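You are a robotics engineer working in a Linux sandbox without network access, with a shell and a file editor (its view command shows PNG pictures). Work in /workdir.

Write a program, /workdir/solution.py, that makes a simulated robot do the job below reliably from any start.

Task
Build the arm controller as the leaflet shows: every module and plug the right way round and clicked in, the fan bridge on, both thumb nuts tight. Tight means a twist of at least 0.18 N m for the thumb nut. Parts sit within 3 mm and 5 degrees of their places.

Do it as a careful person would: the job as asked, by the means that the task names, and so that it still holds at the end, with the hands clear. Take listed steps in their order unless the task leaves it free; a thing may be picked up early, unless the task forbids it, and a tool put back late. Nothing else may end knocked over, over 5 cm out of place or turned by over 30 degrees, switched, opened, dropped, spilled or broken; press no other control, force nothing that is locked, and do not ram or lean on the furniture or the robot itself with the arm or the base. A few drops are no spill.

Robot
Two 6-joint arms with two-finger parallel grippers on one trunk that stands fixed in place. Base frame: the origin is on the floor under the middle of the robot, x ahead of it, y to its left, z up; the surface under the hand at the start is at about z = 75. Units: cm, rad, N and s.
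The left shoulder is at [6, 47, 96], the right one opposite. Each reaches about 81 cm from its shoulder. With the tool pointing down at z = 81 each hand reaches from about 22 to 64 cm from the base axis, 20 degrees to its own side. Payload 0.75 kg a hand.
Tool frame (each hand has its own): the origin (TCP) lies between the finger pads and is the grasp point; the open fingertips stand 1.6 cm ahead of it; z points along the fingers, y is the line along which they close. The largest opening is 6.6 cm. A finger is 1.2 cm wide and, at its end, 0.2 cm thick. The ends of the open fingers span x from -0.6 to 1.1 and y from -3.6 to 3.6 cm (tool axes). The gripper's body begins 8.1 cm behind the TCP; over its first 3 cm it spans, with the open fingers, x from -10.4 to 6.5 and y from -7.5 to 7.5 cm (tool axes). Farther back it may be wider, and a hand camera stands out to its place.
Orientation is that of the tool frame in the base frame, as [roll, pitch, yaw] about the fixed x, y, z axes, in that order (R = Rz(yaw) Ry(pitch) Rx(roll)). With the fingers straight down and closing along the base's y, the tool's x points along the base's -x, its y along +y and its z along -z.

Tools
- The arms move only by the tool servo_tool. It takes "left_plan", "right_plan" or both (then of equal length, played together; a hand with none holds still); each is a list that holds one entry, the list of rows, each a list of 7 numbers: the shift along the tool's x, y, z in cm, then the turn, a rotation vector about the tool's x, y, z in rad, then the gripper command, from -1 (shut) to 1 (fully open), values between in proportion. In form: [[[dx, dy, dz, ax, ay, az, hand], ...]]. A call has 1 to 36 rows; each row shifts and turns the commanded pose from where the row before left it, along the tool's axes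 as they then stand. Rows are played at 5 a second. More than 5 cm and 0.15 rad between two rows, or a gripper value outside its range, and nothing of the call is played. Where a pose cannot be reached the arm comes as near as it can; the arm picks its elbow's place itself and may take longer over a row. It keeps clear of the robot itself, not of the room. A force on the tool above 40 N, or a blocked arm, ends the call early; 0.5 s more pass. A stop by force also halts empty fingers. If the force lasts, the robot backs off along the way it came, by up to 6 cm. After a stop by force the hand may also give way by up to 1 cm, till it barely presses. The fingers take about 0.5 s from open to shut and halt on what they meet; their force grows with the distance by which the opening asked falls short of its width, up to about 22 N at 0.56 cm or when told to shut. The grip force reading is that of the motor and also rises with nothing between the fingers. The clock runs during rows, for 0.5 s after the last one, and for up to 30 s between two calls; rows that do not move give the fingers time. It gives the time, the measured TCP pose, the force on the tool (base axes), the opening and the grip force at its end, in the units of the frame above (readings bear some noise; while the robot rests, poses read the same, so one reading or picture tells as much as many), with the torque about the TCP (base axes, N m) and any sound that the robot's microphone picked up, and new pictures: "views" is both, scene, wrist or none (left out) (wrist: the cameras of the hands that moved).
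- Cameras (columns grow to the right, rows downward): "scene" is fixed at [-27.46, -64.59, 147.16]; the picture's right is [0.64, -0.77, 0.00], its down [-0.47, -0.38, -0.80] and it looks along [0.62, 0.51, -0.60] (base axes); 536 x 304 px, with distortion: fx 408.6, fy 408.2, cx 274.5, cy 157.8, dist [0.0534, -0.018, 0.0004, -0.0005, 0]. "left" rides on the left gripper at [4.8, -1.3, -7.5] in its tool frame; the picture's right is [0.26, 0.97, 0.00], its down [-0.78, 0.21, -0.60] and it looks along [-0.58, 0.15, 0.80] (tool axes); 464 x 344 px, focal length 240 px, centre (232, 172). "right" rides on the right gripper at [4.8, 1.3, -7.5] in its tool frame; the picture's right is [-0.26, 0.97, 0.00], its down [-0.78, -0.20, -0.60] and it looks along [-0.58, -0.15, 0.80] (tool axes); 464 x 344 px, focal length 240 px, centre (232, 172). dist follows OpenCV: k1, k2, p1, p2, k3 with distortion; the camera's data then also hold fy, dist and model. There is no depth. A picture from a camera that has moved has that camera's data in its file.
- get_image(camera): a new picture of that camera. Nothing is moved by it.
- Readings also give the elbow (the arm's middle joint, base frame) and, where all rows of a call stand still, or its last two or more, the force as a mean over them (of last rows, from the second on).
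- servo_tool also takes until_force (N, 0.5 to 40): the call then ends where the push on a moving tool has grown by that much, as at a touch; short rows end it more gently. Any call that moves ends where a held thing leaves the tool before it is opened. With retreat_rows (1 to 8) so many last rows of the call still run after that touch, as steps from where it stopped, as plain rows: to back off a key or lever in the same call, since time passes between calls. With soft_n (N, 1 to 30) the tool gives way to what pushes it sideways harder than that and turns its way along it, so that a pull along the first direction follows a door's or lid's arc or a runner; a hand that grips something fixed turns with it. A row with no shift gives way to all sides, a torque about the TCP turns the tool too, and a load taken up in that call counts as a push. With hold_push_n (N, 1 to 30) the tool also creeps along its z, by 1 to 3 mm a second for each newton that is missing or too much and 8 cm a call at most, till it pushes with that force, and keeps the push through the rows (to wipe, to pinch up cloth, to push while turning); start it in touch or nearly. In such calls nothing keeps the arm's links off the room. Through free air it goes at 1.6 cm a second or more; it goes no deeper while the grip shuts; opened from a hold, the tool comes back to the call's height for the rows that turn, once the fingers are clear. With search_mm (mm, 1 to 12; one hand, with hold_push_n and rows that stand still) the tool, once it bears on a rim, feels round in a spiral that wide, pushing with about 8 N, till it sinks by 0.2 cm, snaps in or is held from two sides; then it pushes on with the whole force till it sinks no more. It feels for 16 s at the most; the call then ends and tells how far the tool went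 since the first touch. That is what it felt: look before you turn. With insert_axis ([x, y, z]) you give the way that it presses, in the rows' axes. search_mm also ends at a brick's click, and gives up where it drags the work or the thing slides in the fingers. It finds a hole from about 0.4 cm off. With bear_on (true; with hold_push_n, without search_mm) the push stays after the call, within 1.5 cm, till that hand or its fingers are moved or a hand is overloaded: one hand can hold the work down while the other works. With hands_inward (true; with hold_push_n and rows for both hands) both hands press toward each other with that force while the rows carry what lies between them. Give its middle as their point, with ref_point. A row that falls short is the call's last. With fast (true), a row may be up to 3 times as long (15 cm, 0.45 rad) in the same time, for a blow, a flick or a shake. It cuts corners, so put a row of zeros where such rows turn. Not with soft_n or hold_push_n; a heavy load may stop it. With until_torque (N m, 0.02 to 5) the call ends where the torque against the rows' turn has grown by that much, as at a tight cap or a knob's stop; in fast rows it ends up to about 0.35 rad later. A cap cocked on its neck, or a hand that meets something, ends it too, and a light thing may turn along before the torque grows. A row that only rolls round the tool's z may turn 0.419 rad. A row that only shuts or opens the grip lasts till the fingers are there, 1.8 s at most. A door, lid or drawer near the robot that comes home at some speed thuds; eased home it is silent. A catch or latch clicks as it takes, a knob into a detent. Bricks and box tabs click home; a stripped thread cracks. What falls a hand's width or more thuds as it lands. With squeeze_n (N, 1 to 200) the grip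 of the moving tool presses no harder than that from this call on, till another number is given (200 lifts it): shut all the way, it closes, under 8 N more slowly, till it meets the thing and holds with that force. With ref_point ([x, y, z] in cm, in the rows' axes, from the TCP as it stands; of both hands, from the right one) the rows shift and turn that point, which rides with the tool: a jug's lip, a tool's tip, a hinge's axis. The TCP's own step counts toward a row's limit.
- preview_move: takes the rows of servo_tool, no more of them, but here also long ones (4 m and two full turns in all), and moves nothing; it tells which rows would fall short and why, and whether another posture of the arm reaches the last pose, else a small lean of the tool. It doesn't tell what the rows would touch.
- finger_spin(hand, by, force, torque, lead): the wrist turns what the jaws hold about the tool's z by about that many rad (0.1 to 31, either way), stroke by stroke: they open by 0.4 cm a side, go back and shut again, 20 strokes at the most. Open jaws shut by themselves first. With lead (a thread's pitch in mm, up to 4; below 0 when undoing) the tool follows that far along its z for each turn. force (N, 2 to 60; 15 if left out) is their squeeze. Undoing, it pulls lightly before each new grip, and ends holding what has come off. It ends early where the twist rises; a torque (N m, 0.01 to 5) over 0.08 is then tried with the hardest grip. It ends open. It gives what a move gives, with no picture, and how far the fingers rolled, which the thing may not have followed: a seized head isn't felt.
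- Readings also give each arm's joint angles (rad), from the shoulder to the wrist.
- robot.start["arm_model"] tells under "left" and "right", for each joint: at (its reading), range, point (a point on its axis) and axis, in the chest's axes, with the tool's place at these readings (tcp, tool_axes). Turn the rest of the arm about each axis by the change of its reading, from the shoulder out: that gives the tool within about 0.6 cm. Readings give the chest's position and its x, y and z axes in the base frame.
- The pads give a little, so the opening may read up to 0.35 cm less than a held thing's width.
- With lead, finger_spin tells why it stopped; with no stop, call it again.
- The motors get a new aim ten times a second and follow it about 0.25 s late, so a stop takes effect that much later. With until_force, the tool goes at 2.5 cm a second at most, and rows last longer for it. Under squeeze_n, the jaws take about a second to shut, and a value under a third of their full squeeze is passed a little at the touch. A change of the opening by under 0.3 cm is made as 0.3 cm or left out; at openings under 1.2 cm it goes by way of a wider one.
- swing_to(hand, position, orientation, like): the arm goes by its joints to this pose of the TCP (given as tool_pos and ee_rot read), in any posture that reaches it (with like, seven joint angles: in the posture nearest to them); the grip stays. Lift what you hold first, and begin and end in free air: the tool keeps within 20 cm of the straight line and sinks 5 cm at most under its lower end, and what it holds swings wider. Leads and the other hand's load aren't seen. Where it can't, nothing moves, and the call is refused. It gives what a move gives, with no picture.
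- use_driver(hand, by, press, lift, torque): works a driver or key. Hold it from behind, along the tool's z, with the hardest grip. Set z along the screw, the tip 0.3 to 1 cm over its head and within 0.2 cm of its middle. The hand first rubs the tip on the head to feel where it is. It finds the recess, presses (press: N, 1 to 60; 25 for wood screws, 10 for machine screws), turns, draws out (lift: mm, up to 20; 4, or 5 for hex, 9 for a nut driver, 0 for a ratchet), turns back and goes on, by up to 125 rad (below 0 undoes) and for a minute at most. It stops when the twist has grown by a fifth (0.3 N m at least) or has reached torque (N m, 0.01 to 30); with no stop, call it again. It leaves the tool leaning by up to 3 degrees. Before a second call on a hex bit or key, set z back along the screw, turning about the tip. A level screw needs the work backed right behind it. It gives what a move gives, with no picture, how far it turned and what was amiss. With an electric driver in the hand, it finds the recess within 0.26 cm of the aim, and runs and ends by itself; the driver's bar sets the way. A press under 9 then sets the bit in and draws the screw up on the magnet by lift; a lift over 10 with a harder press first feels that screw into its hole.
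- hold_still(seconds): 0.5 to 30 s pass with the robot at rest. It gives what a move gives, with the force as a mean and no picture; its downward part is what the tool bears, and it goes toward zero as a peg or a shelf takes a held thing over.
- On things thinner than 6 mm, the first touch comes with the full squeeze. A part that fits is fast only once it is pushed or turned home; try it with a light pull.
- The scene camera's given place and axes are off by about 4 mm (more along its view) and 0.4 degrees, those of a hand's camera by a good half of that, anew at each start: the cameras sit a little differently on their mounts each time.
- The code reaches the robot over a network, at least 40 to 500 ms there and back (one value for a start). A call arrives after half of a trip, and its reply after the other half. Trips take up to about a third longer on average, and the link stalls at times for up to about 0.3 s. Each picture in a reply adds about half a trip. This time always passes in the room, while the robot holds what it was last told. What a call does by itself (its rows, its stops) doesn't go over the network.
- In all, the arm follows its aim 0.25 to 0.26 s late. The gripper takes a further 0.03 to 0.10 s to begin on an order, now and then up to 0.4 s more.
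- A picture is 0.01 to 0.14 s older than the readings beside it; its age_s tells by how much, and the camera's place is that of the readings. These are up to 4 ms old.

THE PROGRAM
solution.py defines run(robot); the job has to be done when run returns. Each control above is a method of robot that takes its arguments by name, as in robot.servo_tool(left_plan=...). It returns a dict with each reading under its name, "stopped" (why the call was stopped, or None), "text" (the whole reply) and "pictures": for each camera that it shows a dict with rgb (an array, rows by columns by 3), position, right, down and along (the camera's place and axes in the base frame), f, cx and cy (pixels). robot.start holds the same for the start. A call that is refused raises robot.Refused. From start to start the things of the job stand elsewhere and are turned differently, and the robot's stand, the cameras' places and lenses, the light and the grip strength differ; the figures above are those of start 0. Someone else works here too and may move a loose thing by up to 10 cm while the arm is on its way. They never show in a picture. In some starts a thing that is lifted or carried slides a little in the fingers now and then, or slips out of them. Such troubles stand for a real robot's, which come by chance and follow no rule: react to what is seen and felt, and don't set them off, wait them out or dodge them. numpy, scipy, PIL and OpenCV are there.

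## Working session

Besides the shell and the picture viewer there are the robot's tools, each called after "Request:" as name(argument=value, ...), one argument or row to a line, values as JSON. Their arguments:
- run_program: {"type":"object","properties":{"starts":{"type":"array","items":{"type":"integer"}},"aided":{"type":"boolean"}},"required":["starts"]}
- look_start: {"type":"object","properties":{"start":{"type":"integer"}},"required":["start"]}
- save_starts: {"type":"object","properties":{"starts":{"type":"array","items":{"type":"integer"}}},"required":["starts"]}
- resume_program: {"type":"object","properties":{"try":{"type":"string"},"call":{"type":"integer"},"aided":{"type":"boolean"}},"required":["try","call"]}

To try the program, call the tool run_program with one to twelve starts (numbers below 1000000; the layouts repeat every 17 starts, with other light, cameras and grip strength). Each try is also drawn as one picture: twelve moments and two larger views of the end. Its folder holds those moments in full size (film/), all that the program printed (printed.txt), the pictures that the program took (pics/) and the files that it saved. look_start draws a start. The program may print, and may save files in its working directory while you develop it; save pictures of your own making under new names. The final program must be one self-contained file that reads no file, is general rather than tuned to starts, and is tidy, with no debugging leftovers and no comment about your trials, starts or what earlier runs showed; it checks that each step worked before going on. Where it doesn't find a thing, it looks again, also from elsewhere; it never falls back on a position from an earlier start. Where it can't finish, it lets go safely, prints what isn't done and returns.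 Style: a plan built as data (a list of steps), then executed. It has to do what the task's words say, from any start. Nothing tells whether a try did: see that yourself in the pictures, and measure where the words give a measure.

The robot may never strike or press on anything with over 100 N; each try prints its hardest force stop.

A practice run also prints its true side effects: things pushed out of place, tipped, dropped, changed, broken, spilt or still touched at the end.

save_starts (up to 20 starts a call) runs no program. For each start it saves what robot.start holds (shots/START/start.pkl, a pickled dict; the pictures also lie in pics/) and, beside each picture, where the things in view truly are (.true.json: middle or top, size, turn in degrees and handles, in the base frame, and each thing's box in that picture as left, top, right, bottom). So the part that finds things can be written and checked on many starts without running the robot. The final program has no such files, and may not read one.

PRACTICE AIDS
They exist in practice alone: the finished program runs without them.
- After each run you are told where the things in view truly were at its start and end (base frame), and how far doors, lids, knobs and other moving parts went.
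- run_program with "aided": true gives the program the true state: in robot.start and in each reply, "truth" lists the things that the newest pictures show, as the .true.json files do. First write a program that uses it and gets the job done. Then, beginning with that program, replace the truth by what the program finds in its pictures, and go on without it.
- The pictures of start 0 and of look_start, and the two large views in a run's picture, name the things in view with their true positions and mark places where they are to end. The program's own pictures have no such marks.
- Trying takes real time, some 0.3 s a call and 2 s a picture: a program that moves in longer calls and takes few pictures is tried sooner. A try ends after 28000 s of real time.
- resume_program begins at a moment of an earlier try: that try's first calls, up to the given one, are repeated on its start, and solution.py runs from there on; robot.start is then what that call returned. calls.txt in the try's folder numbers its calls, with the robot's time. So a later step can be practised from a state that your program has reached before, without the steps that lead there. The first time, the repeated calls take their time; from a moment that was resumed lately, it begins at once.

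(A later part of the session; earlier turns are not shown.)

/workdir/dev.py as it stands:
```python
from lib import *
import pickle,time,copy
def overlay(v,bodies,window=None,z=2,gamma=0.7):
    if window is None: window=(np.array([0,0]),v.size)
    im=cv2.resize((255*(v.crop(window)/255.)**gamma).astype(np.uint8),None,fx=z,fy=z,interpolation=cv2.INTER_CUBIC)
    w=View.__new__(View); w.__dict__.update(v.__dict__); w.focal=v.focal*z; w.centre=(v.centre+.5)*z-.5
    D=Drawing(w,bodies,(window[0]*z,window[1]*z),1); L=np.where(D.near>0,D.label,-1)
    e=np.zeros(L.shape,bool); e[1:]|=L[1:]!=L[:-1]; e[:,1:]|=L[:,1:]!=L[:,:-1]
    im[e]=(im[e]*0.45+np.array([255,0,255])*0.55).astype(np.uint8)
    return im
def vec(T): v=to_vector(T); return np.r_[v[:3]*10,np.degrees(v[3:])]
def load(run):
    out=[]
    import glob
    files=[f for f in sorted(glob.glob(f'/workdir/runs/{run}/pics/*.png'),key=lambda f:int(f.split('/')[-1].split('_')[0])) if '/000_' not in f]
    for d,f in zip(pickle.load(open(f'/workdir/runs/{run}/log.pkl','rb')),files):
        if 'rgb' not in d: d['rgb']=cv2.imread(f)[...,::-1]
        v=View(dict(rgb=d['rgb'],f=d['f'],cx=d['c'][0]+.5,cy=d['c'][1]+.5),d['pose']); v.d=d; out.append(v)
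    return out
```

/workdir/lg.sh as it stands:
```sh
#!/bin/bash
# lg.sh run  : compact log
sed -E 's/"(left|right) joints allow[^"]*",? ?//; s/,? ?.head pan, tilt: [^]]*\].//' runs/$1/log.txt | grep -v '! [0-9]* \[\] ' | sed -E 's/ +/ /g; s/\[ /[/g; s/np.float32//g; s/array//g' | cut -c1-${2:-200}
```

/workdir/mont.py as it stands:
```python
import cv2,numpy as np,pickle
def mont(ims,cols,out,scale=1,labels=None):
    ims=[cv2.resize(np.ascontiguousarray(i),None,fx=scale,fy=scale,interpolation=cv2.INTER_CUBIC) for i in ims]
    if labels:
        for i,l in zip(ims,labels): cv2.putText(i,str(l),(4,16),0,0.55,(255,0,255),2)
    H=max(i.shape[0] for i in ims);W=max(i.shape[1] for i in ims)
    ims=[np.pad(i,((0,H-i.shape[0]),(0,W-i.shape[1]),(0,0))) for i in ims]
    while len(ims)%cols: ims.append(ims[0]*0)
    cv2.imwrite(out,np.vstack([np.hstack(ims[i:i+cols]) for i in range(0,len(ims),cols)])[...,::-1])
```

Request:
run_program(
  starts=[357,358,359,360,361,362,365,367,368,369,370,372],
)

```text
start 357: the program ran to its end; ended at 1484 s after 1161 calls; force stops 0; side effects: none; picture: runs/040_start357/film.png
truly, at the start (base frame, cm): fan bridge middle [48.2, 5.0, 76.2], turned -90.0 degrees; processor module middle [46.5, 23.0, 76.3], turned -90.0 degrees; regulator module middle [47.5, -9.0, 76.4], turned -90.0 degrees; relay middle [47.5, -16.0, 76.6], turned -90.0 degrees; driver module middle [40.0, 18.5, 76.5], turned -90.0 degrees; driver module middle [40.0, 25.5, 76.5], turned -90.0 degrees; driver module middle [33.5, 18.5, 76.5], turned -90.0 degrees; terminal plug middle [33.0, -8.5, 76.5], turned -90.0 degrees; terminal plug middle [33.0, -15.5, 76.5], turned -90.0 degrees; thumb nut middle [40.2, -8.5, 76.1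], turned -90.0 degrees; thumb nut middle [40.2, -15.5, 76.1], turned -90.0 degrees; controller board middle [37.7, 5.0, 78.4], turned -90.0 degrees; antistatic work tray middle [40.5, 5.0, 75.5], turned -90.0 degrees; controller leaflet middle [44.8, -45.0, 88.3], turned -100.0 degrees; motor power cord middle [61.3, 24.2, 75.8]; table tennis ball middle [68.7, -18.0, 81.6], turned -90.0 degrees
truly, at the end (base frame, cm): fan bridge middle [38.4, 5.0, 80.8], turned -89.0 degrees; processor module middle [40.1, 8.6, 78.1], turned -89.0 degrees; relay middle [41.3, -1.5, 78.3], turned -89.0 degrees; driver module middle [35.0, 10.4, 78.2], turned -90.0 degrees; driver module middle [35.1, 6.7, 78.2], turned -89.0 degrees; driver module middle [35.1, 3.0, 78.2], turned -89.0 degrees; terminal plug middle [36.9, -0.6, 78.2], turned -89.0 degrees; terminal plug middle [33.4, -1.3, 78.2], turned -89.0 degrees; thumb nut middle [38.3, 12.9, 81.1], turned -16.0 degrees; thumb nut middle [38.5, -2.8, 81.1], turned -19.0 degrees; controller leaflet middle [44.8, -45.0, 88.3], turned -100.0 degrees; motor power cord middle [61.3, 24.2, 75.8]; table tennis ball middle [68.7, -18.0, 81.6], turned -90.0 degrees; table tennis ball middle [66.5, -44.5, 77.4], turned -90.0 degrees; small plastic cup middle [68.7, -18.0, 77.4], turned -90.0 degrees; ball tray middle [66.0, -49.0, 76.4], turned -90.0 degrees
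the controller is built
cpu 87 looks 99

start 358: the program ran to its end; ended at 1830 s after 1192 calls; force stops 0; side effects: none; picture: runs/040_start358/film.png
truly, at the start (base frame, cm): fan bridge middle [53.2, 10.0, 76.2], turned -90.0 degrees; processor module middle [51.5, 28.0, 76.3], turned -90.0 degrees; regulator module middle [52.5, -4.0, 76.4], turned -90.0 degrees; relay middle [52.5, -11.0, 76.6], turned -90.0 degrees; driver module middle [45.0, 23.5, 76.5], turned -90.0 degrees; driver module middle [45.0, 30.5, 76.5], turned -90.0 degrees; driver module middle [38.5, 23.5, 76.5], turned -90.0 degrees; terminal plug middle [38.0, -3.5, 76.5], turned -90.0 degrees; terminal plug middle [38.0, -10.5, 76.5], turned -90.0 degrees; thumb nut middle [45.2, -3.5, 76.1], turned -90.0 degrees; thumb nut middle [45.2, -10.5, 76.1], turned -90.0 degrees; controller board middle [42.7, 10.0, 78.4], turned -90.0 degrees; antistatic work tray middle [45.5, 10.0, 75.5], turned -90.0 degrees; controller leaflet middle [50.0, -41.8, 88.3], turned -93.0 degrees; barrel power plug middle [67.0, 9.7, 76.1], turned -124.0 degrees; table tennis ball middle [73.7, -13.0, 81.6], turned -90.0 degrees
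truly, at the end (base frame, cm): fan bridge middle [43.3, 9.9, 80.8], turned -90.0 degrees; processor module middle [45.2, 13.5, 78.1], turned -91.0 degrees; regulator module middle [45.1, 7.7, 78.1], turned -91.0 degrees; relay middle [46.1, 3.3, 78.3], turned -90.0 degrees; driver module middle [40.1, 15.4, 78.2], turned -91.0 degrees; driver module middle [40.1, 11.7, 78.2], turned -90.0 degrees; driver module middle [40.0, 8.0, 78.2], turned -90.0 degrees; terminal plug middle [41.7, 4.4, 78.2], turned -91.0 degrees; terminal plug middle [38.2, 3.8, 78.2], turned -91.0 degrees; thumb nut middle [43.4, 17.8, 81.1], turned 31.0 degrees; thumb nut middle [43.3, 2.1, 81.1], turned -34.0 degrees; controller leaflet middle [50.0, -41.8, 88.3], turned -93.0 degrees; controller board middle [42.6, 10.0, 78.4], turned -90.0 degrees; motor power cord middle [66.3, 29.2, 75.8]; antistatic work tray middle [45.5, 10.0, 75.5], turned -90.0 degrees; bench power switch middle [67.5, 50.0, 78.1], turned to 10.0 degrees (shut -10.0, open 10.0)
truly, parts that move: bench power switch turns from -10 (shut) to 10 (open) degrees: 10 at the start, 10 to 10 on the way, 10 at the end
the controller is built
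cpu 108 looks 106

start 359: the program ran to its end; ended at 1547 s after 1121 calls; force stops 0; side effects: none; picture: runs/040_start359/film.png
truly, at the start (base frame, cm): fan bridge middle [48.2, 5.0, 76.2], turned -90.0 degrees; processor module middle [46.5, 23.0, 76.3], turned -90.0 degrees; regulator module middle [47.5, -9.0, 76.4], turned -90.0 degrees; relay middle [47.5, -16.0, 76.6], turned -90.0 degrees; driver module middle [40.0, 18.5, 76.5], turned -90.0 degrees; driver module middle [40.0, 25.5, 76.5], turned -90.0 degrees; driver module middle [33.5, 18.5, 76.5], turned -90.0 degrees; terminal plug middle [33.0, -8.5, 76.5], turned -90.0 degrees; terminal plug middle [33.0, -15.5, 76.5], turned -90.0 degrees; thumb nut middle [40.2, -8.5, 76.1], turned -90.0 degrees; thumb nut middle [40.2, -15.5, 76.1], turned -90.0 degrees; controller board middle [37.7, 5.0, 78.4], turned -90.0 degrees; antistatic work tray middle [40.5, 5.0, 75.5], turned -90.0 degrees; table tennis ball middle [68.7, -18.0, 81.6], turned -90.0 degrees; controller leaflet middle [42.1, -44.3, 88.3], turned -101.0 degrees; taped wire joint middle [64.1, -0.4, 75.5], turned -104.0 degrees
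truly, at the end (base frame, cm): fan bridge middle [38.7, 4.9, 80.8], turned -90.0 degrees; processor module middle [40.4, 8.6, 78.1], turned -90.0 degrees; relay middle [41.4, -1.6, 78.3], turned -90.0 degrees; driver module middle [35.3, 10.4, 78.2], turned -90.0 degrees; driver module middle [35.3, 6.7, 78.2], turned -90.0 degrees; driver module middle [35.3, 3.0, 78.2], turned -91.0 degrees; terminal plug middle [37.0, -0.6, 78.2], turned -90.0 degrees; terminal plug middle [33.5, -1.2, 78.2], turned -91.0 degrees; thumb nut middle [38.6, 12.8, 81.1], turned -14.0 degrees; thumb nut middle [38.6, -2.9, 81.1], turned -25.0 degrees; controller leaflet middle [42.1, -44.3, 88.3], turned -101.0 degrees; motor power cord middle [61.3, 24.2, 75.8]; table tennis ball middle [68.7, -18.0, 81.6], turned -90.0 degrees; table tennis ball middle [66.5, -44.5, 77.4], turned -90.0 degrees; small plastic cup middle [68.7, -18.0, 77.4], turned -90.0 degrees; table tennis ball middle [64.8, -53.0, 77.4], turned -90.0 degrees
the controller is built
cpu 81 looks 99

start 360: the program ran to its end; ended at 1780 s after 1165 calls; force stops 0; side effects: none; picture: runs/040_start360/film.png
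truly, at the start (base frame, cm): fan bridge middle [43.2, 5.0, 76.2], turned -90.0 degrees; processor module middle [41.5, 23.0, 76.3], turned -90.0 degrees; regulator module middle [42.5, -9.0, 76.4], turned -90.0 degrees; relay middle [42.5, -16.0, 76.6], turned -90.0 degrees; driver module middle [35.0, 18.5, 76.5], turned -90.0 degrees; driver module middle [35.0, 25.5, 76.5], turned -90.0 degrees; driver module middle [28.5, 18.5, 76.5], turned -90.0 degrees; terminal plug middle [28.0, -8.5, 76.5], turned -90.0 degrees; terminal plug middle [28.0, -15.5, 76.5], turned -90.0 degrees; thumb nut middle [35.2, -8.5, 76.1], turned -90.0 degrees; thumb nut middle [35.2, -15.5, 76.1], turned -90.0 degrees; table tennis ball middle [63.7, -18.0, 81.6], turned -90.0 degrees; controller leaflet middle [43.9, -44.9, 88.3], turned -99.0 degrees; controller board middle [32.7, 5.0, 78.4], turned -90.0 degrees; antistatic work tray middle [35.5, 5.0, 75.5], turned -90.0 degrees; small plastic cup middle [63.7, -18.0, 77.4], turned -90.0 degrees
truly, at the end (base frame, cm): fan bridge middle [33.4, 5.0, 80.8], turned -89.0 degrees; processor module middle [35.2, 8.7, 78.1], turned -89.0 degrees; regulator module middle [35.3, 2.9, 78.1], turned -89.0 degrees; driver module middle [30.0, 10.4, 78.2], turned -89.0 degrees; driver module middle [30.1, 6.7, 78.2], turned -89.0 degrees; driver module middle [30.2, 3.0, 78.2], turned -89.0 degrees; terminal plug middle [31.9, -0.6, 78.2], turned -89.0 degrees; terminal plug middle [28.4, -1.3, 78.2], turned -89.0 degrees; thumb nut middle [33.3, 12.9, 81.1], turned -65.0 degrees; thumb nut middle [33.6, -2.8, 81.1], turned -24.0 degrees; controller leaflet middle [43.9, -44.9, 88.3], turned -99.0 degrees; table tennis ball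 middle [63.7, -18.0, 81.6], turned -90.0 degrees; motor power cord middle [56.3, 24.2, 75.8]; table tennis ball middle [61.5, -44.5, 77.4], turned -90.0 degrees; small plastic cup middle [63.7, -18.0, 77.4], turned -90.0 degrees; ball tray middle [61.0, -49.0, 76.4], turned -90.0 degrees
the controller is built
cpu 84 looks 99

start 361: the program ran to its end; ended at 2218 s after 1344 calls; force stops 0; side effects: none; picture: runs/040_start361/film.png
truly, at the start (base frame, cm): fan bridge middle [53.2, 10.0, 76.2], turned -90.0 degrees; processor module middle [51.5, 28.0, 76.3], turned -90.0 degrees; regulator module middle [52.5, -4.0, 76.4], turned -90.0 degrees; relay middle [52.5, -11.0, 76.6], turned -90.0 degrees; driver module middle [45.0, 23.5, 76.5], turned -90.0 degrees; driver module middle [45.0, 30.5, 76.5], turned -90.0 degrees; driver module middle [38.5, 23.5, 76.5], turned -90.0 degrees; terminal plug middle [38.0, -3.5, 76.5], turned -90.0 degrees; terminal plug middle [38.0, -10.5, 76.5], turned -90.0 degrees; thumb nut middle [45.2, -3.5, 76.1], turned -90.0 degrees; thumb nut middle [45.2, -10.5, 76.1], turned -90.0 degrees; controller board middle [42.7, 10.0, 78.4], turned -90.0 degrees; antistatic work tray middle [45.5, 10.0, 75.5], turned -90.0 degrees; controller leaflet middle [50.1, -40.6, 88.3], turned -97.0 degrees; barrel power plug middle [67.0, 9.7, 76.1], turned -124.0 degrees
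truly, at the end (base frame, cm): fan bridge middle [42.7, 9.8, 80.8], turned -94.0 degrees; processor module middle [44.8, 13.2, 78.1], turned -94.0 degrees; regulator module middle [44.4, 7.4, 78.1], turned -94.0 degrees; relay middle [45.1, 3.0, 78.3], turned -94.0 degrees; driver module middle [39.8, 15.3, 78.2], turned -93.0 degrees; driver module middle [39.6, 11.6, 78.2], turned -94.0 degrees; driver module middle [39.3, 7.9, 78.2], turned -93.0 degrees; terminal plug middle [37.3, 3.9, 78.2], turned -93.0 degrees; terminal plug middle [40.8, 4.2, 78.2], turned -94.0 degrees; thumb nut middle [43.3, 17.5, 81.1], turned 58.0 degrees; thumb nut middle [42.2, 1.9, 81.1], turned -31.0 degrees; controller leaflet middle [50.1, -40.6, 88.3], turned -97.0 degrees; motor power cord middle [66.3, 29.2, 75.8]; controller board middle [42.0, 9.8, 78.4], turned -94.0 degrees; antistatic work tray middle [45.5, 10.0, 75.5], turned -90.0 degrees; table tennis ball middle [69.8, -48.0, 77.4], turned -90.0 degrees
the controller is built
cpu 113 looks 116

start 362: the program ran to its end; ended at 1511 s after 1096 calls; force stops 0; side effects: none; picture: runs/040_start362/film.png
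truly, at the start (base frame, cm): fan bridge middle [38.2, 10.0, 76.2], turned -90.0 degrees; processor module middle [36.5, 28.0, 76.3], turned -90.0 degrees; regulator module middle [37.5, -4.0, 76.4], turned -90.0 degrees; relay middle [37.5, -11.0, 76.6], turned -90.0 degrees; driver module middle [30.0, 23.5, 76.5], turned -90.0 degrees; driver module middle [30.0, 30.5, 76.5], turned -90.0 degrees; driver module middle [23.5, 23.5, 76.5], turned -90.0 degrees; terminal plug middle [23.0, -3.5, 76.5], turned -90.0 degrees; terminal plug middle [23.0, -10.5, 76.5], turned -90.0 degrees; thumb nut middle [30.2, -3.5, 76.1], turned -90.0 degrees; thumb nut middle [30.2, -10.5, 76.1], turned -90.0 degrees; controller board middle [27.7, 10.0, 78.4], turned -90.0 degrees; antistatic work tray middle [30.5, 10.0, 75.5], turned -90.0 degrees; motor power cord middle [51.3, 29.2, 75.8]; barrel power plug middle [52.0, 9.7, 76.1], turned -124.0 degrees; table tennis ball middle [58.7, -13.0, 81.6], turned -90.0 degrees
truly, at the end (base frame, cm): fan bridge middle [28.6, 9.9, 80.8], turned -90.0 degrees; processor module middle [30.3, 13.5, 78.1], turned -90.0 degrees; driver module middle [25.2, 15.3, 78.2], turned -90.0 degrees; driver module middle [25.2, 11.6, 78.2], turned -90.0 degrees; driver module middle [25.2, 7.9, 78.2], turned -89.0 degrees; terminal plug middle [26.9, 4.3, 78.2], turned -90.0 degrees; terminal plug middle [23.4, 3.7, 78.2], turned -90.0 degrees; thumb nut middle [28.5, 17.8, 81.1], turned -74.0 degrees; thumb nut middle [28.5, 2.1, 81.1], turned 20.0 degrees; controller leaflet middle [37.6, -39.3, 88.3], turned -98.0 degrees; motor power cord middle [51.3, 29.2, 75.8]; table tennis ball middle [56.5, -39.5, 77.4], turned -90.0 degrees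; table tennis ball middle [58.7, -13.0, 81.6], turned -90.0 degrees; table tennis ball middle [54.8, -48.0, 77.4], turned -90.0 degrees; ball tray middle [56.0, -44.0, 76.4], turned -90.0 degrees; small plastic cup middle [58.7, -13.0, 77.4], turned -90.0 degrees
the controller is built
cpu 104 looks 101

start 365: the program ran to its end; ended at 1981 s after 867 calls; force stops 0; side effects: none; picture: runs/040_start365/film.png
truly, at the start (base frame, cm): fan bridge middle [48.2, 10.0, 76.2], turned -90.0 degrees; processor module middle [46.5, 28.0, 76.3], turned -90.0 degrees; regulator module middle [47.5, -4.0, 76.4], turned -90.0 degrees; relay middle [47.5, -11.0, 76.6], turned -90.0 degrees; driver module middle [40.0, 23.5, 76.5], turned -90.0 degrees; driver module middle [40.0, 30.5, 76.5], turned -90.0 degrees; driver module middle [33.5, 23.5, 76.5], turned -90.0 degrees; terminal plug middle [33.0, -3.5, 76.5], turned -90.0 degrees; terminal plug middle [33.0, -10.5, 76.5], turned -90.0 degrees; thumb nut middle [40.2, -3.5, 76.1], turned -90.0 degrees; thumb nut middle [40.2, -10.5, 76.1], turned -90.0 degrees; controller board middle [37.7, 10.0, 78.4], turned -90.0 degrees; antistatic work tray middle [40.5, 10.0, 75.5], turned -90.0 degrees; motor power cord middle [61.3, 29.2, 75.8]; controller leaflet middle [45.5, -40.6, 88.3], turned -97.0 degrees; table tennis ball middle [68.7, -13.0, 81.6], turned -90.0 degrees
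truly, at the end (base frame, cm): fan bridge middle [44.4, 9.9, 77.3], turned -90.0 degrees; processor module middle [40.4, 13.5, 78.1], turned -90.0 degrees; regulator module middle [40.4, 7.7, 78.1], turned -91.0 degrees; relay middle [41.4, 3.3, 78.3], turned -90.0 degrees; driver module middle [35.2, 15.3, 78.2], turned -90.0 degrees; driver module middle [35.3, 11.6, 78.2], turned -90.0 degrees; driver module middle [35.3, 7.9, 78.2], turned -90.0 degrees; terminal plug middle [37.0, 4.3, 78.2], turned -90.0 degrees; terminal plug middle [33.5, 3.7, 78.2], turned -91.0 degrees; thumb nut middle [40.2, -3.5, 76.1], turned -90.0 degrees; thumb nut middle [40.2, -10.5, 76.1], turned -90.0 degrees; controller leaflet middle [45.5, -40.6, 88.3], turned -97.0 degrees; motor power cord middle [61.3, 29.2, 75.8]; bench power switch middle [62.5, 50.0, 78.1], turned to 10.0 degrees (shut -10.0, open 10.0); controller board middle [37.8, 9.9, 78.4], turned -90.0 degrees; antistatic work tray middle [40.5, 10.0, 75.5], turned -90.0 degrees
truly, parts that move: bench power switch turns from -10 (shut) to 10 (open) degrees: 10 at the start, 10 to 10 on the way, 10 at the end
setback: the fan bridge slipped out of the fingers
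setback: no fan bridge is to be found within reach
setback: no fan bridge is to be found within reach
setback: no fan bridge is to be found within reach
setback: no fan bridge is to be found within reach
setback: no fan bridge is to be found within reach
not done: the fan bridge, the first thumb nut, the second thumb nut
cpu 619 looks 126

start 367: the program ran to its end; ended at 1411 s after 1086 calls; force stops 0; side effects: none; picture: runs/040_start367/film.png
truly, at the start (base frame, cm): fan bridge middle [43.2, 20.0, 76.2], turned -90.0 degrees; processor module middle [41.5, 38.0, 76.3], turned -90.0 degrees; regulator module middle [42.5, 6.0, 76.4], turned -90.0 degrees; relay middle [42.5, -1.0, 76.6], turned -90.0 degrees; driver module middle [35.0, 33.5, 76.5], turned -90.0 degrees; driver module middle [35.0, 40.5, 76.5], turned -90.0 degrees; driver module middle [28.5, 33.5, 76.5], turned -90.0 degrees; terminal plug middle [28.0, 6.5, 76.5], turned -90.0 degrees; terminal plug middle [28.0, -0.5, 76.5], turned -90.0 degrees; thumb nut middle [35.2, 6.5, 76.1], turned -90.0 degrees; thumb nut middle [35.2, -0.5, 76.1], turned -90.0 degrees; controller board middle [32.7, 20.0, 78.4], turned -90.0 degrees; antistatic work tray middle [35.5, 20.0, 75.5], turned -90.0 degrees; controller leaflet middle [43.4, -29.2, 88.3], turned -102.0 degrees; table tennis ball middle [63.7, -3.0, 81.6], turned -90.0 degrees; small plastic cup middle [63.7, -3.0, 77.4], turned -90.0 degrees
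truly, at the end (base frame, cm): fan bridge middle [33.7, 19.9, 80.8], turned -90.0 degrees; processor module middle [35.4, 23.6, 78.1], turned -90.0 degrees; relay middle [36.4, 13.4, 78.3], turned -90.0 degrees; driver module middle [30.3, 25.4, 78.2], turned -90.0 degrees; driver module middle [30.3, 21.7, 78.2], turned -90.0 degrees; driver module middle [30.3, 18.0, 78.2], turned -90.0 degrees; terminal plug middle [32.0, 14.4, 78.2], turned -90.0 degrees; terminal plug middle [28.5, 13.8, 78.2], turned -90.0 degrees; thumb nut middle [33.6, 27.8, 81.1], turned -102.0 degrees; thumb nut middle [33.6, 12.2, 81.1], turned 173.0 degrees; controller leaflet middle [43.4, -29.2, 88.3], turned -102.0 degrees; motor power cord middle [56.3, 39.2, 75.8]; ball tray middle [61.0, -34.0, 76.4], turned -90.0 degrees; controller board middle [32.8, 20.0, 78.4], turned -90.0 degrees; barrel power plug middle [57.0, 19.7, 76.1], turned -124.0 degrees; antistatic work tray middle [35.5, 20.0, 75.5], turned -90.0 degrees
setback: the white driver does not go in
the controller is built
cpu 127 looks 105

start 368: the program ran to its end; ended at 1690 s after 1109 calls; force stops 0; side effects: none; picture: runs/040_start368/film.png
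truly, at the start (base frame, cm): fan bridge middle [48.2, 10.0, 76.2], turned -90.0 degrees; processor module middle [46.5, 28.0, 76.3], turned -90.0 degrees; regulator module middle [47.5, -4.0, 76.4], turned -90.0 degrees; relay middle [47.5, -11.0, 76.6], turned -90.0 degrees; driver module middle [40.0, 23.5, 76.5], turned -90.0 degrees; driver module middle [40.0, 30.5, 76.5], turned -90.0 degrees; driver module middle [33.5, 23.5, 76.5], turned -90.0 degrees; terminal plug middle [33.0, -3.5, 76.5], turned -90.0 degrees; terminal plug middle [33.0, -10.5, 76.5], turned -90.0 degrees; thumb nut middle [40.2, -3.5, 76.1], turned -90.0 degrees; thumb nut middle [40.2, -10.5, 76.1], turned -90.0 degrees; controller board middle [37.7, 10.0, 78.4], turned -90.0 degrees; antistatic work tray middle [40.5, 10.0, 75.5], turned -90.0 degrees; barrel power plug middle [62.0, 9.7, 76.1], turned -124.0 degrees; motor power cord middle [61.3, 29.2, 75.8]; controller leaflet middle [48.4, -39.2, 88.3], turned -102.0 degrees
truly, at the end (base frame, cm): fan bridge middle [38.4, 9.6, 80.8], turned -91.0 degrees; processor module middle [40.2, 13.2, 78.1], turned -91.0 degrees; relay middle [41.0, 3.0, 78.3], turned -91.0 degrees; driver module middle [35.2, 15.1, 78.2], turned -91.0 degrees; driver module middle [35.1, 11.4, 78.2], turned -91.0 degrees; driver module middle [35.0, 7.7, 78.2], turned -91.0 degrees; terminal plug middle [36.6, 4.1, 78.2], turned -92.0 degrees; terminal plug middle [33.1, 3.6, 78.2], turned -91.0 degrees; thumb nut middle [38.5, 17.5, 81.1], turned -104.0 degrees; thumb nut middle [38.2, 1.8, 81.1], turned -23.0 degrees; controller leaflet middle [48.4, -39.2, 88.3], turned -102.0 degrees; motor power cord middle [61.3, 29.2, 75.8]; bench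 power switch middle [62.5, 50.0, 78.1], turned to 10.0 degrees (shut -10.0, open 10.0); controller board middle [37.5, 9.7, 78.4], turned -91.0 degrees; antistatic work tray middle [40.5, 10.0, 75.5], turned -90.0 degrees; table tennis ball middle [68.7, -13.0, 81.6], turned -90.0 degrees
truly, parts that move: bench power switch turns from -10 (shut) to 10 (open) degrees: 10 at the start, 10 to 10 on the way, 10 at the end
the controller is built
cpu 86 looks 97

start 369: the program ran to its end; ended at 1901 s after 1104 calls; force stops 0; side effects: none; picture: runs/040_start369/film.png
truly, at the start (base frame, cm): fan bridge middle [53.2, 5.0, 76.2], turned -90.0 degrees; processor module middle [51.5, 23.0, 76.3], turned -90.0 degrees; regulator module middle [52.5, -9.0, 76.4], turned -90.0 degrees; relay middle [52.5, -16.0, 76.6], turned -90.0 degrees; driver module middle [45.0, 18.5, 76.5], turned -90.0 degrees; driver module middle [45.0, 25.5, 76.5], turned -90.0 degrees; driver module middle [38.5, 18.5, 76.5], turned -90.0 degrees; terminal plug middle [38.0, -8.5, 76.5], turned -90.0 degrees; terminal plug middle [38.0, -15.5, 76.5], turned -90.0 degrees; thumb nut middle [45.2, -8.5, 76.1], turned -90.0 degrees; thumb nut middle [45.2, -15.5, 76.1], turned -90.0 degrees; controller board middle [42.7, 5.0, 78.4], turned -90.0 degrees; antistatic work tray middle [45.5, 5.0, 75.5], turned -90.0 degrees
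truly, at the end (base frame, cm): fan bridge middle [43.4, 5.1, 80.8], turned -91.0 degrees; processor module middle [45.2, 8.6, 78.1], turned -90.0 degrees; regulator module middle [45.2, 2.8, 78.1], turned -89.0 degrees; relay middle [46.2, -1.6, 78.3], turned -91.0 degrees; driver module middle [40.2, 10.5, 78.2], turned -90.0 degrees; driver module middle [40.1, 6.8, 78.2], turned -90.0 degrees; thumb nut middle [43.5, 12.9, 81.1], turned -25.0 degrees; thumb nut middle [43.4, -2.8, 81.1], turned -26.0 degrees; controller leaflet middle [53.4, -44.2, 88.3], turned -102.0 degrees; motor power cord middle [66.3, 24.2, 75.8]; table tennis ball middle [73.7, -18.0, 81.6], turned -90.0 degrees; controller board middle [42.6, 5.0, 78.4], turned -90.0 degrees; motor power adapter middle [74.7, 44.4, 79.9], turned -90.0 degrees
truly, parts that move: bench power switch turns from -10 (shut) to 10 (open) degrees: 10 at the start, 10 to 10 on the way, 10 at the end
the controller is built
cpu 82 looks 97

start 370: the program ran to its end; ended at 1561 s after 966 calls; force stops 0; side effects: none; picture: runs/040_start370/film.png
truly, at the start (base frame, cm): fan bridge middle [43.2, 10.0, 76.2], turned -90.0 degrees; processor module middle [41.5, 28.0, 76.3], turned -90.0 degrees; regulator module middle [42.5, -4.0, 76.4], turned -90.0 degrees; relay middle [42.5, -11.0, 76.6], turned -90.0 degrees; driver module middle [35.0, 23.5, 76.5], turned -90.0 degrees; driver module middle [35.0, 30.5, 76.5], turned -90.0 degrees; driver module middle [28.5, 23.5, 76.5], turned -90.0 degrees; terminal plug middle [28.0, -3.5, 76.5], turned -90.0 degrees; terminal plug middle [28.0, -10.5, 76.5], turned -90.0 degrees; thumb nut middle [35.2, -3.5, 76.1], turned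 -90.0 degrees; thumb nut middle [35.2, -10.5, 76.1], turned -90.0 degrees; controller board middle [32.7, 10.0, 78.4], turned -90.0 degrees; antistatic work tray middle [35.5, 10.0, 75.5], turned -90.0 degrees; controller leaflet middle [43.4, -39.2, 88.3], turned -102.0 degrees; motor power cord middle [56.3, 29.2, 75.8]; barrel power plug middle [57.0, 9.7, 76.1], turned -124.0 degrees
truly, at the end (base frame, cm): fan bridge middle [33.6, 9.9, 80.8], turned -90.0 degrees; processor module middle [35.3, 13.6, 78.1], turned -90.0 degrees; driver module middle [30.2, 15.4, 78.2], turned -89.0 degrees; driver module middle [30.2, 11.7, 78.2], turned -89.0 degrees; driver module middle [30.2, 8.0, 78.2], turned -90.0 degrees; terminal plug middle [31.9, 4.4, 78.2], turned -90.0 degrees; terminal plug middle [28.4, 3.8, 78.2], turned -90.0 degrees; thumb nut middle [33.5, 17.9, 81.1], turned 60.0 degrees; thumb nut middle [33.5, 2.2, 81.1], turned 24.0 degrees; controller leaflet middle [43.4, -39.2, 88.3], turned -102.0 degrees; motor power cord middle [56.3, 29.2, 75.8]; table tennis ball middle [63.7, -13.0, 81.6], turned -90.0 degrees; ball tray middle [61.0, -44.0, 76.4], turned -90.0 degrees; barrel power plug middle [57.0, 9.7, 76.1], turned -124.0 degrees; small plastic cup middle [63.7, -13.0, 77.4], turned -90.0 degrees; controller board middle [32.7, 10.0, 78.4], turned -90.0 degrees
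the controller is built
cpu 76 looks 91

start 372: the program ran to its end; ended at 1699 s after 1140 calls; force stops 0; side effects: none; picture: runs/040_start372/film.png
truly, at the start (base frame, cm): fan bridge middle [48.2, 10.0, 76.2], turned -90.0 degrees; processor module middle [46.5, 28.0, 76.3], turned -90.0 degrees; regulator module middle [47.5, -4.0, 76.4], turned -90.0 degrees; relay middle [47.5, -11.0, 76.6], turned -90.0 degrees; driver module middle [40.0, 23.5, 76.5], turned -90.0 degrees; driver module middle [40.0, 30.5, 76.5], turned -90.0 degrees; driver module middle [33.5, 23.5, 76.5], turned -90.0 degrees; terminal plug middle [33.0, -3.5, 76.5], turned -90.0 degrees; terminal plug middle [33.0, -10.5, 76.5], turned -90.0 degrees; thumb nut middle [40.2, -3.5, 76.1], turned -90.0 degrees; thumb nut middle [40.2, -10.5, 76.1], turned -90.0 degrees; controller board middle [37.7, 10.0, 78.4], turned -90.0 degrees; antistatic work tray middle [40.5, 10.0, 75.5], turned -90.0 degrees; motor power cord middle [61.3, 29.2, 75.8]; barrel power plug middle [62.0, 9.7, 76.1], turned -124.0 degrees; controller leaflet middle [48.4, -39.2, 88.3], turned -102.0 degrees
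truly, at the end (base frame, cm): fan bridge middle [38.4, 9.7, 80.8], turned -91.0 degrees; processor module middle [40.1, 13.3, 78.1], turned -91.0 degrees; driver module middle [35.1, 15.2, 78.2], turned -91.0 degrees; driver module middle [35.0, 11.5, 78.2], turned -91.0 degrees; driver module middle [34.9, 7.8, 78.2], turned -91.0 degrees; terminal plug middle [33.1, 3.7, 78.2], turned -92.0 degrees; thumb nut middle [38.4, 17.6, 81.1], turned 58.0 degrees; thumb nut middle [38.1, 1.9, 81.1], turned 16.0 degrees; controller leaflet middle [48.4, -39.2, 88.3], turned -102.0 degrees; motor power cord middle [61.3, 29.2, 75.8]; controller board middle [37.5, 9.8, 78.4], turned -91.0 degrees; antistatic work tray middle [40.5, 9.9, 75.5], turned -90.0 degrees; motor power adapter middle [69.7, 49.4, 79.9], turned -90.0 degrees; barrel power plug middle [62.0, 9.7, 76.1], turned -124.0 degrees
truly, parts that move: bench power switch turns from -10 (shut) to 10 (open) degrees: 10 at the start, 10 to 10 on the way, 10 at the end
the controller is built
cpu 87 looks 99
```

```bash
cd /workdir && ./lg.sh 040_start365 200 | awk '/== lay_on/,/zzz/' | grep -v "^ look" | head -90; ls runs/040_start365 runs/040_start365/film
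```

```text
== lay_on_studs ('fan bridge',) t 1160
 route fan bridge 0.0 left 0.2s
pick fan bridge left across [-0. -1. 0.] tilt 0.00 at [47.99 10.07 75.46] call 661
 follow fan bridge 0.64 0.96 [1.5 -1.1 0.6 -0.4 -0. -0.1]
 follow fan bridge 0.66 0.86 [-0.3 0.2 -0.2 -0.1 -0. 0.1]
 ease 11 steps, left -0.30 [-0.9 -0. ] F [2.7 -2.7 0.6]
 holds w 3.91 [0.9 -0. 3. -0. -0.1 0. ]
 withdraw 5 steps worst 3.2
 ! 685 ['stopped in row 7 (left hand): the held thing left the tool; the commanded pose is now the measured one'] F [1.8 -2.2 0.6] T 0.01
## setback: the fan bridge slipped out of the fingers
 identify terminal plug 0.33 [45.28 11.08 75.4 ]
 identify fan bridge 0.31 [44.95 11.69 75.4 ]
 identify white driver 0.32 [45.63 9.61 75.4 ]
 identify white driver 0.22 [43.97 9.94 75.4 ]
 identify processor 0.30 [45.01 10.97 75.4 ]
 identify regulator 0.26 [43.47 8.19 76.52]
 identify regulator 0.42 [44.91 11.23 75.4 ]
 hunches [('regulator', (0.42), [45.4, 11.2, 76.3])]
 identify regulator 0.24 [44.69 9.68 75.4 ]
 identify regulator 0.53 [44.74 11.79 75.4 ]
 hunches [('regulator', (0.53), [44.6, 12.6, 76.3])]
 identify processor 0.32 [45.67 7.93 75.4 ]
 identify regulator 0.28 [45.56 10.57 75.4 ]
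 identify terminal plug 0.27 [45.32 10.94 75.4 ]
 identify regulator 0.45 [45.34 8.72 75.4 ]
 hunches [('regulator', (0.45), [45.2, 9.3, 76.3])]
 identify terminal plug 0.22 [45.13 11.89 75.4 ]
 identify regulator 0.34 [45.67 9.76 75.4 ]
 identify regulator 0.30 [43.44 8.74 76.52]
 identify white driver 0.71 [25.19 7.47 75. ]
 hunches [('white driver', (0.71), [25.3, 7.2, 76.1])]
 identify regulator 0.29 [45.16 11.54 75.4 ]
 identify regulator 0.25 [42.9 11.69 77.12]
 identify terminal plug 0.43 [45.63 9.61 75.4 ]
 identify white driver 0.66 [25.38 -7.66 75. ]
 hunches [('white driver', (0.66), [25.3, -8.1, 76.1]), ('terminal plug', (0.43), [46.4, 9.1, 76.5])]
 identify terminal plug 0.46 [25.08 23.21 75. ]
 identify regulator 0.33 [44.94 10.42 75.4 ]
 hunches [('terminal plug', (0.46), [25.1, 22.9, 76.1])]
 identify regulator 0.44 [44.96 11.32 75.4 ]
 identify white driver 0.82 [25.3 5.66 75. ]
 hunches [('white driver', (0.82), [24.9, 5.8, 76.1]), ('regulator', (0.44), [44.7, 11.5, 76.3])]
 identify white driver 0.42 [24.22 -6.59 75. ]
 identify regulator 0.29 [44.67 11.53 75.4 ]
 identify regulator 0.33 [44.57 9.59 75.4 ]
 identify white driver 0.46 [25.14 -9.37 75. ]
 identify processor 0.51 [25.15 -2.42 75. ]
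 hunches [('processor', (0.51), [24.5, -2.2, 75.9]), ('white driver', (0.46), [25.1, -9.7, 76.1]), ('white driver', (0.42), [25.1, -6.8, 76.1])]
## setback: no fan bridge is to be found within reach
 identify terminal plug 0.29 [45.15 11.18 75.4 ]
 identify terminal plug 0.30 [31.14 15.7 75.4 ]
 identify regulator 0.38 [44.78 11.76 75.4 ]
 identify white driver 0.39 [45.55 9.59 75.4 ]
 identify regulator 0.39 [43.98 9.97 75.4 ]
 identify white driver 0.26 [30.66 1.88 75.4 ]
 identify processor 0.47 [32.73 2.5 79.48]
 identify processor 0.25 [30.54 -1.01 75.4 ]
 identify terminal plug 0.36 [39.03 2.96 77.12]
 hunches [('processor', (0.47), [31.5, 2.9, 80.4]), ('white driver', (0.39), [45.3, 9.2, 76.5]), ('regulator', (0.39), [44.5, 9.2, 76.4]), ('regulator', (0.38), [44.4, 11.7, 76.3]), ('terminal plug', 
 identify processor 0.34 [44.95 11.02 75.4 ]
 identify regulator 0.23 [30.7 3.15 75.4 ]
 identify regulator 0.21 [43.47 8.3 76.52]
 identify regulator 0.32 [39.56 8.27 79.04]
 identify regulator 0.39 [44.96 11.22 75.4 ]
 hunches [('regulator', (0.39), [45.3, 11.1, 76.3])]
 identify regulator 0.21 [44.64 9.66 75.4 ]
 identify processor 0.33 [45.65 8.08 75.4 ]
 identify processor 0.31 [45.48 10.6 75.4 ]
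 identify terminal plug 0.25 [45.2 11.01 75.4 ]
 identify regulator 0.44 [45.43 8.86 75.4 ]
 hunches [('regulator', (0.44), [45.2, 9.4, 76.3])]
 identify processor 0.26 [45.06 11.93 75.4 ]
 identify terminal plug 0.30 [45.66 9.76 75.4 ]
 identify regulator 0.32 [44.58 10.07 75.4 ]
 identify processor 0.29 [45.22 10.54 75.4 ]
 identify white driver 0.64 [25.21 8.19 75. ]
 hunches [('white driver', (0.64), [25.2, 7.5, 76.1])]
 identify processor 0.33 [45.14 11.64 75.4 ]
 identify regulator 0.32 [42.95 11.27 77.12]
 identify terminal plug 0.41 [45.62 9.66 75.4 ]
 hunches [('terminal plug', (0.41), [46.4, 9.2, 76.5])]
 identify processor 0.65 [24.51 22.86 75. ]
 identify regulator 0.35 [44.9 10.5 75.4]
 hunches [('processor', (0.65), [24.6, 22.0, 75.9]), ('regulator', (0.35), [45.5, 10.4, 76.4])]
 identify regulator 0.41 [44.89 11.38 75.4 ]
 identify white driver 0.76 [25.19 5.27 75. ]
 hunches [('white driver', (0.76), [24.9, 5.8, 76.1]), ('regulator', (0.41), [44.6, 11.5, 76.3])]
 identify white driver 0.37 [24.42 -6.48 75. ]
 identify regulator 0.44 [44.66 11.61 75.4 ]
 identify processor 0.50 [25.17 -9.48 75. ]
runs/040_start365:
calls.txt
film
film.png
log.pkl
log.txt
pics
printed.txt
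solution.py

runs/040_start365/film:
00_0s.png
01_68s.png
02_118s.png
03_187s.png
04_293s.png
05_457s.png
06_694s.png
07_857s.png
08_1054s.png
09_1307s.png
10_1628s.png
11_1981s.png
```

View /workdir/runs/040_start365/film.png

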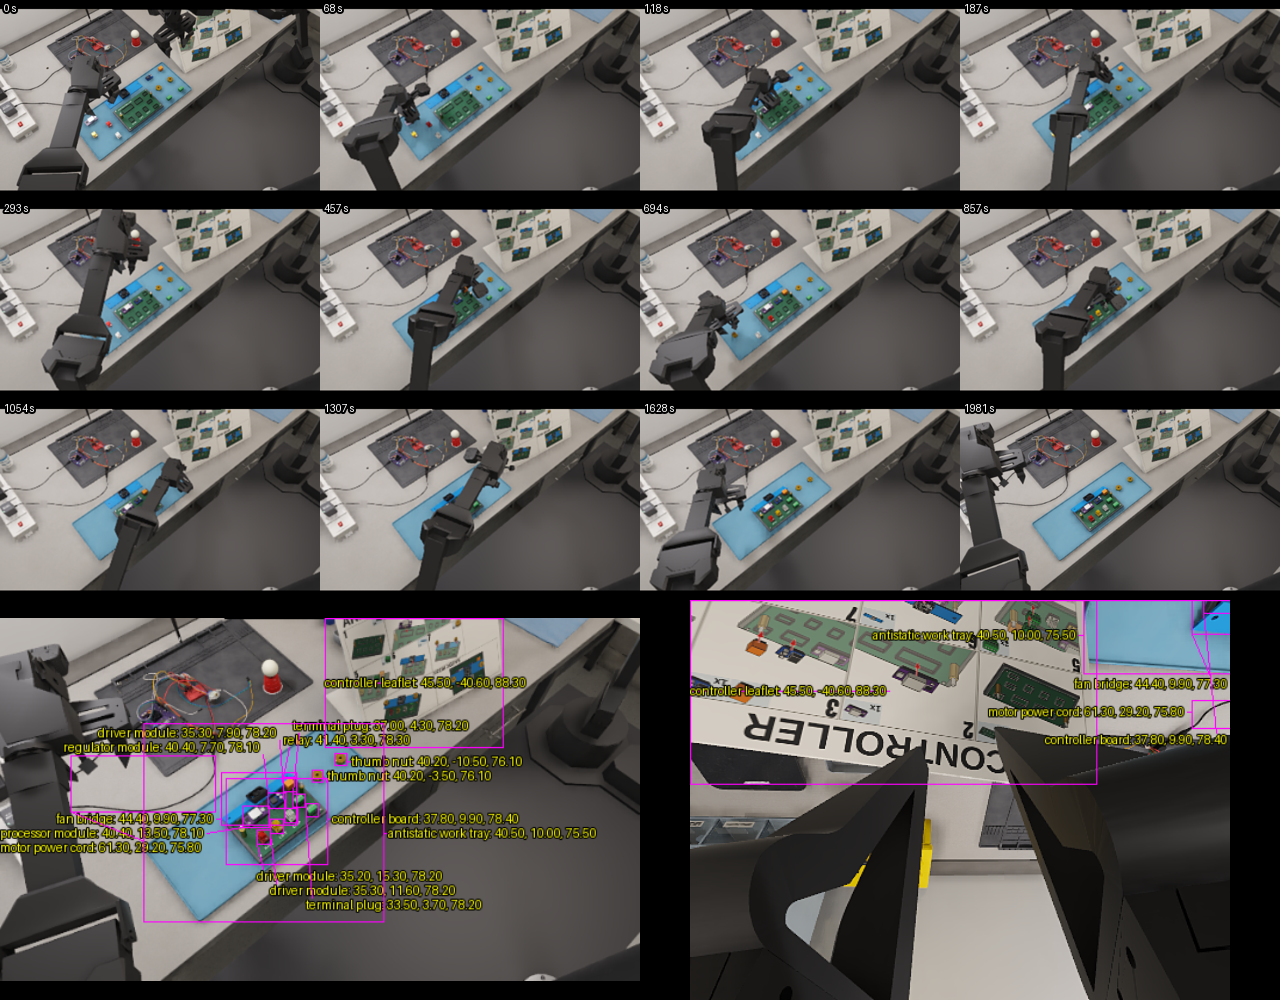

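```bash
cd /workdir && cat ov.py; ls runs/040_start365/pics | tail -70 | head -30; ./lg.sh 040_start365 200 | awk '/== lay_on/,/zzz/' | grep "^ look" | head -12
```

```text
# ov.py run look name[,name] ... : overlays of looks round a thing
from dev import *
from mont import mont
import sys,glob
run=glob.glob(f'/workdir/runs/{sys.argv[1]}*')[0].split('/')[-1]
V=load(run); SH={k.name:k.shape for k in KIT}; SH['board']=board_shape(); SH['tray']=tray_shape()
def bodies(v): return [Body(SH[n],p) for n,p in v.d['things'] if p is not None]+[Body(FINGERS[s],v.d['tool']@shift(y=s*v.d['w']/2)) for s in (-1,1)]
if __name__=='__main__':
    ims=[];lab=[]; mode=sys.argv[2]; z=int(sys.argv[3])
    for a in sys.argv[4:]:
        v=V[int(a)]
        w=None if mode=='full' else (np.array([150,100]),np.array([330,270])) if mode=='hand' else tuple(np.array(list(map(int,mode.split(',')))).reshape(2,2))
        ims+= [overlay(v,[],w,z),overlay(v,bodies(v),w,z)]; lab+=[a,a]
    mont(ims,2 if mode=='full' else 4,'v/a.png',1,lab)
855_left.json
855_left.png
858_left.json
858_left.png
860_left.json
860_left.png
862_left.json
862_left.png
864_left.json
864_left.png
867_left.json
867_left.png
869_left.json
869_left.png
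871_left.json
871_left.png
873_left.json
873_left.png
875_left.json
875_left.png
877_left.json
877_left.png
880_left.json
880_left.png
882_left.json
882_left.png
884_left.json
884_left.png
886_left.json
886_left.png
 look 73 left board 0.66 [-0.4 -0.8 -0.3 0.3 0.1 -0.3] sd [0.2 0.2 0.3]
 look 74 left board 0.63 [0. -0.4 -0.5 0.3 0. -0.1] sd [0.2 0.2 0.2]
 look 75 left board 0.74 [-0.3 -0.4 -0.5 -0.1 -0.3 0.1] sd [0.4 0.3 0.2]
 look 76 left board 0.75 [-0. -0.4 -0.4 -0.1 0.1 0. ] sd [0.3 0.3 0.3]
 look 77 left board 0.75 [0.3 -0.2 -0.2 -0. -0.1 0.1] sd [0.5 0.4 0.3]
 look 78 left board 0.76 [0.6 -0.4 -0.2 -0. -0. 0.1] sd [0.5 0.4 0.5]
 look 79 left board 0.74 [-0.5 -0. -0.1 0.2 -0.1 -0.1] sd [0.6 0.4 0.4]
 look 80 left board 0.72 [0.2 0.3 0. 0.1 -0.1 0.1] sd [0.4 0.4 0.3]
 look 81 left board 0.73 [0.2 0.2 0.3 -0.1 0. 0. ] sd [0.5 0.5 0.6]
 look 82 left board 0.70 [-0.3 -0.1 -0.3 0.2 -0. -0. ] sd [0.5 0.3 0.4]
 look 83 left board 0.69 [0.1 0.5 0. -0.1 -0. -0.1] sd [0.4 0.4 0.3]
 look 84 left board 0.65 [0. 0.1 -0.1 -0.1 0.1 0.2] sd [0.4 0.4 0.5]
```

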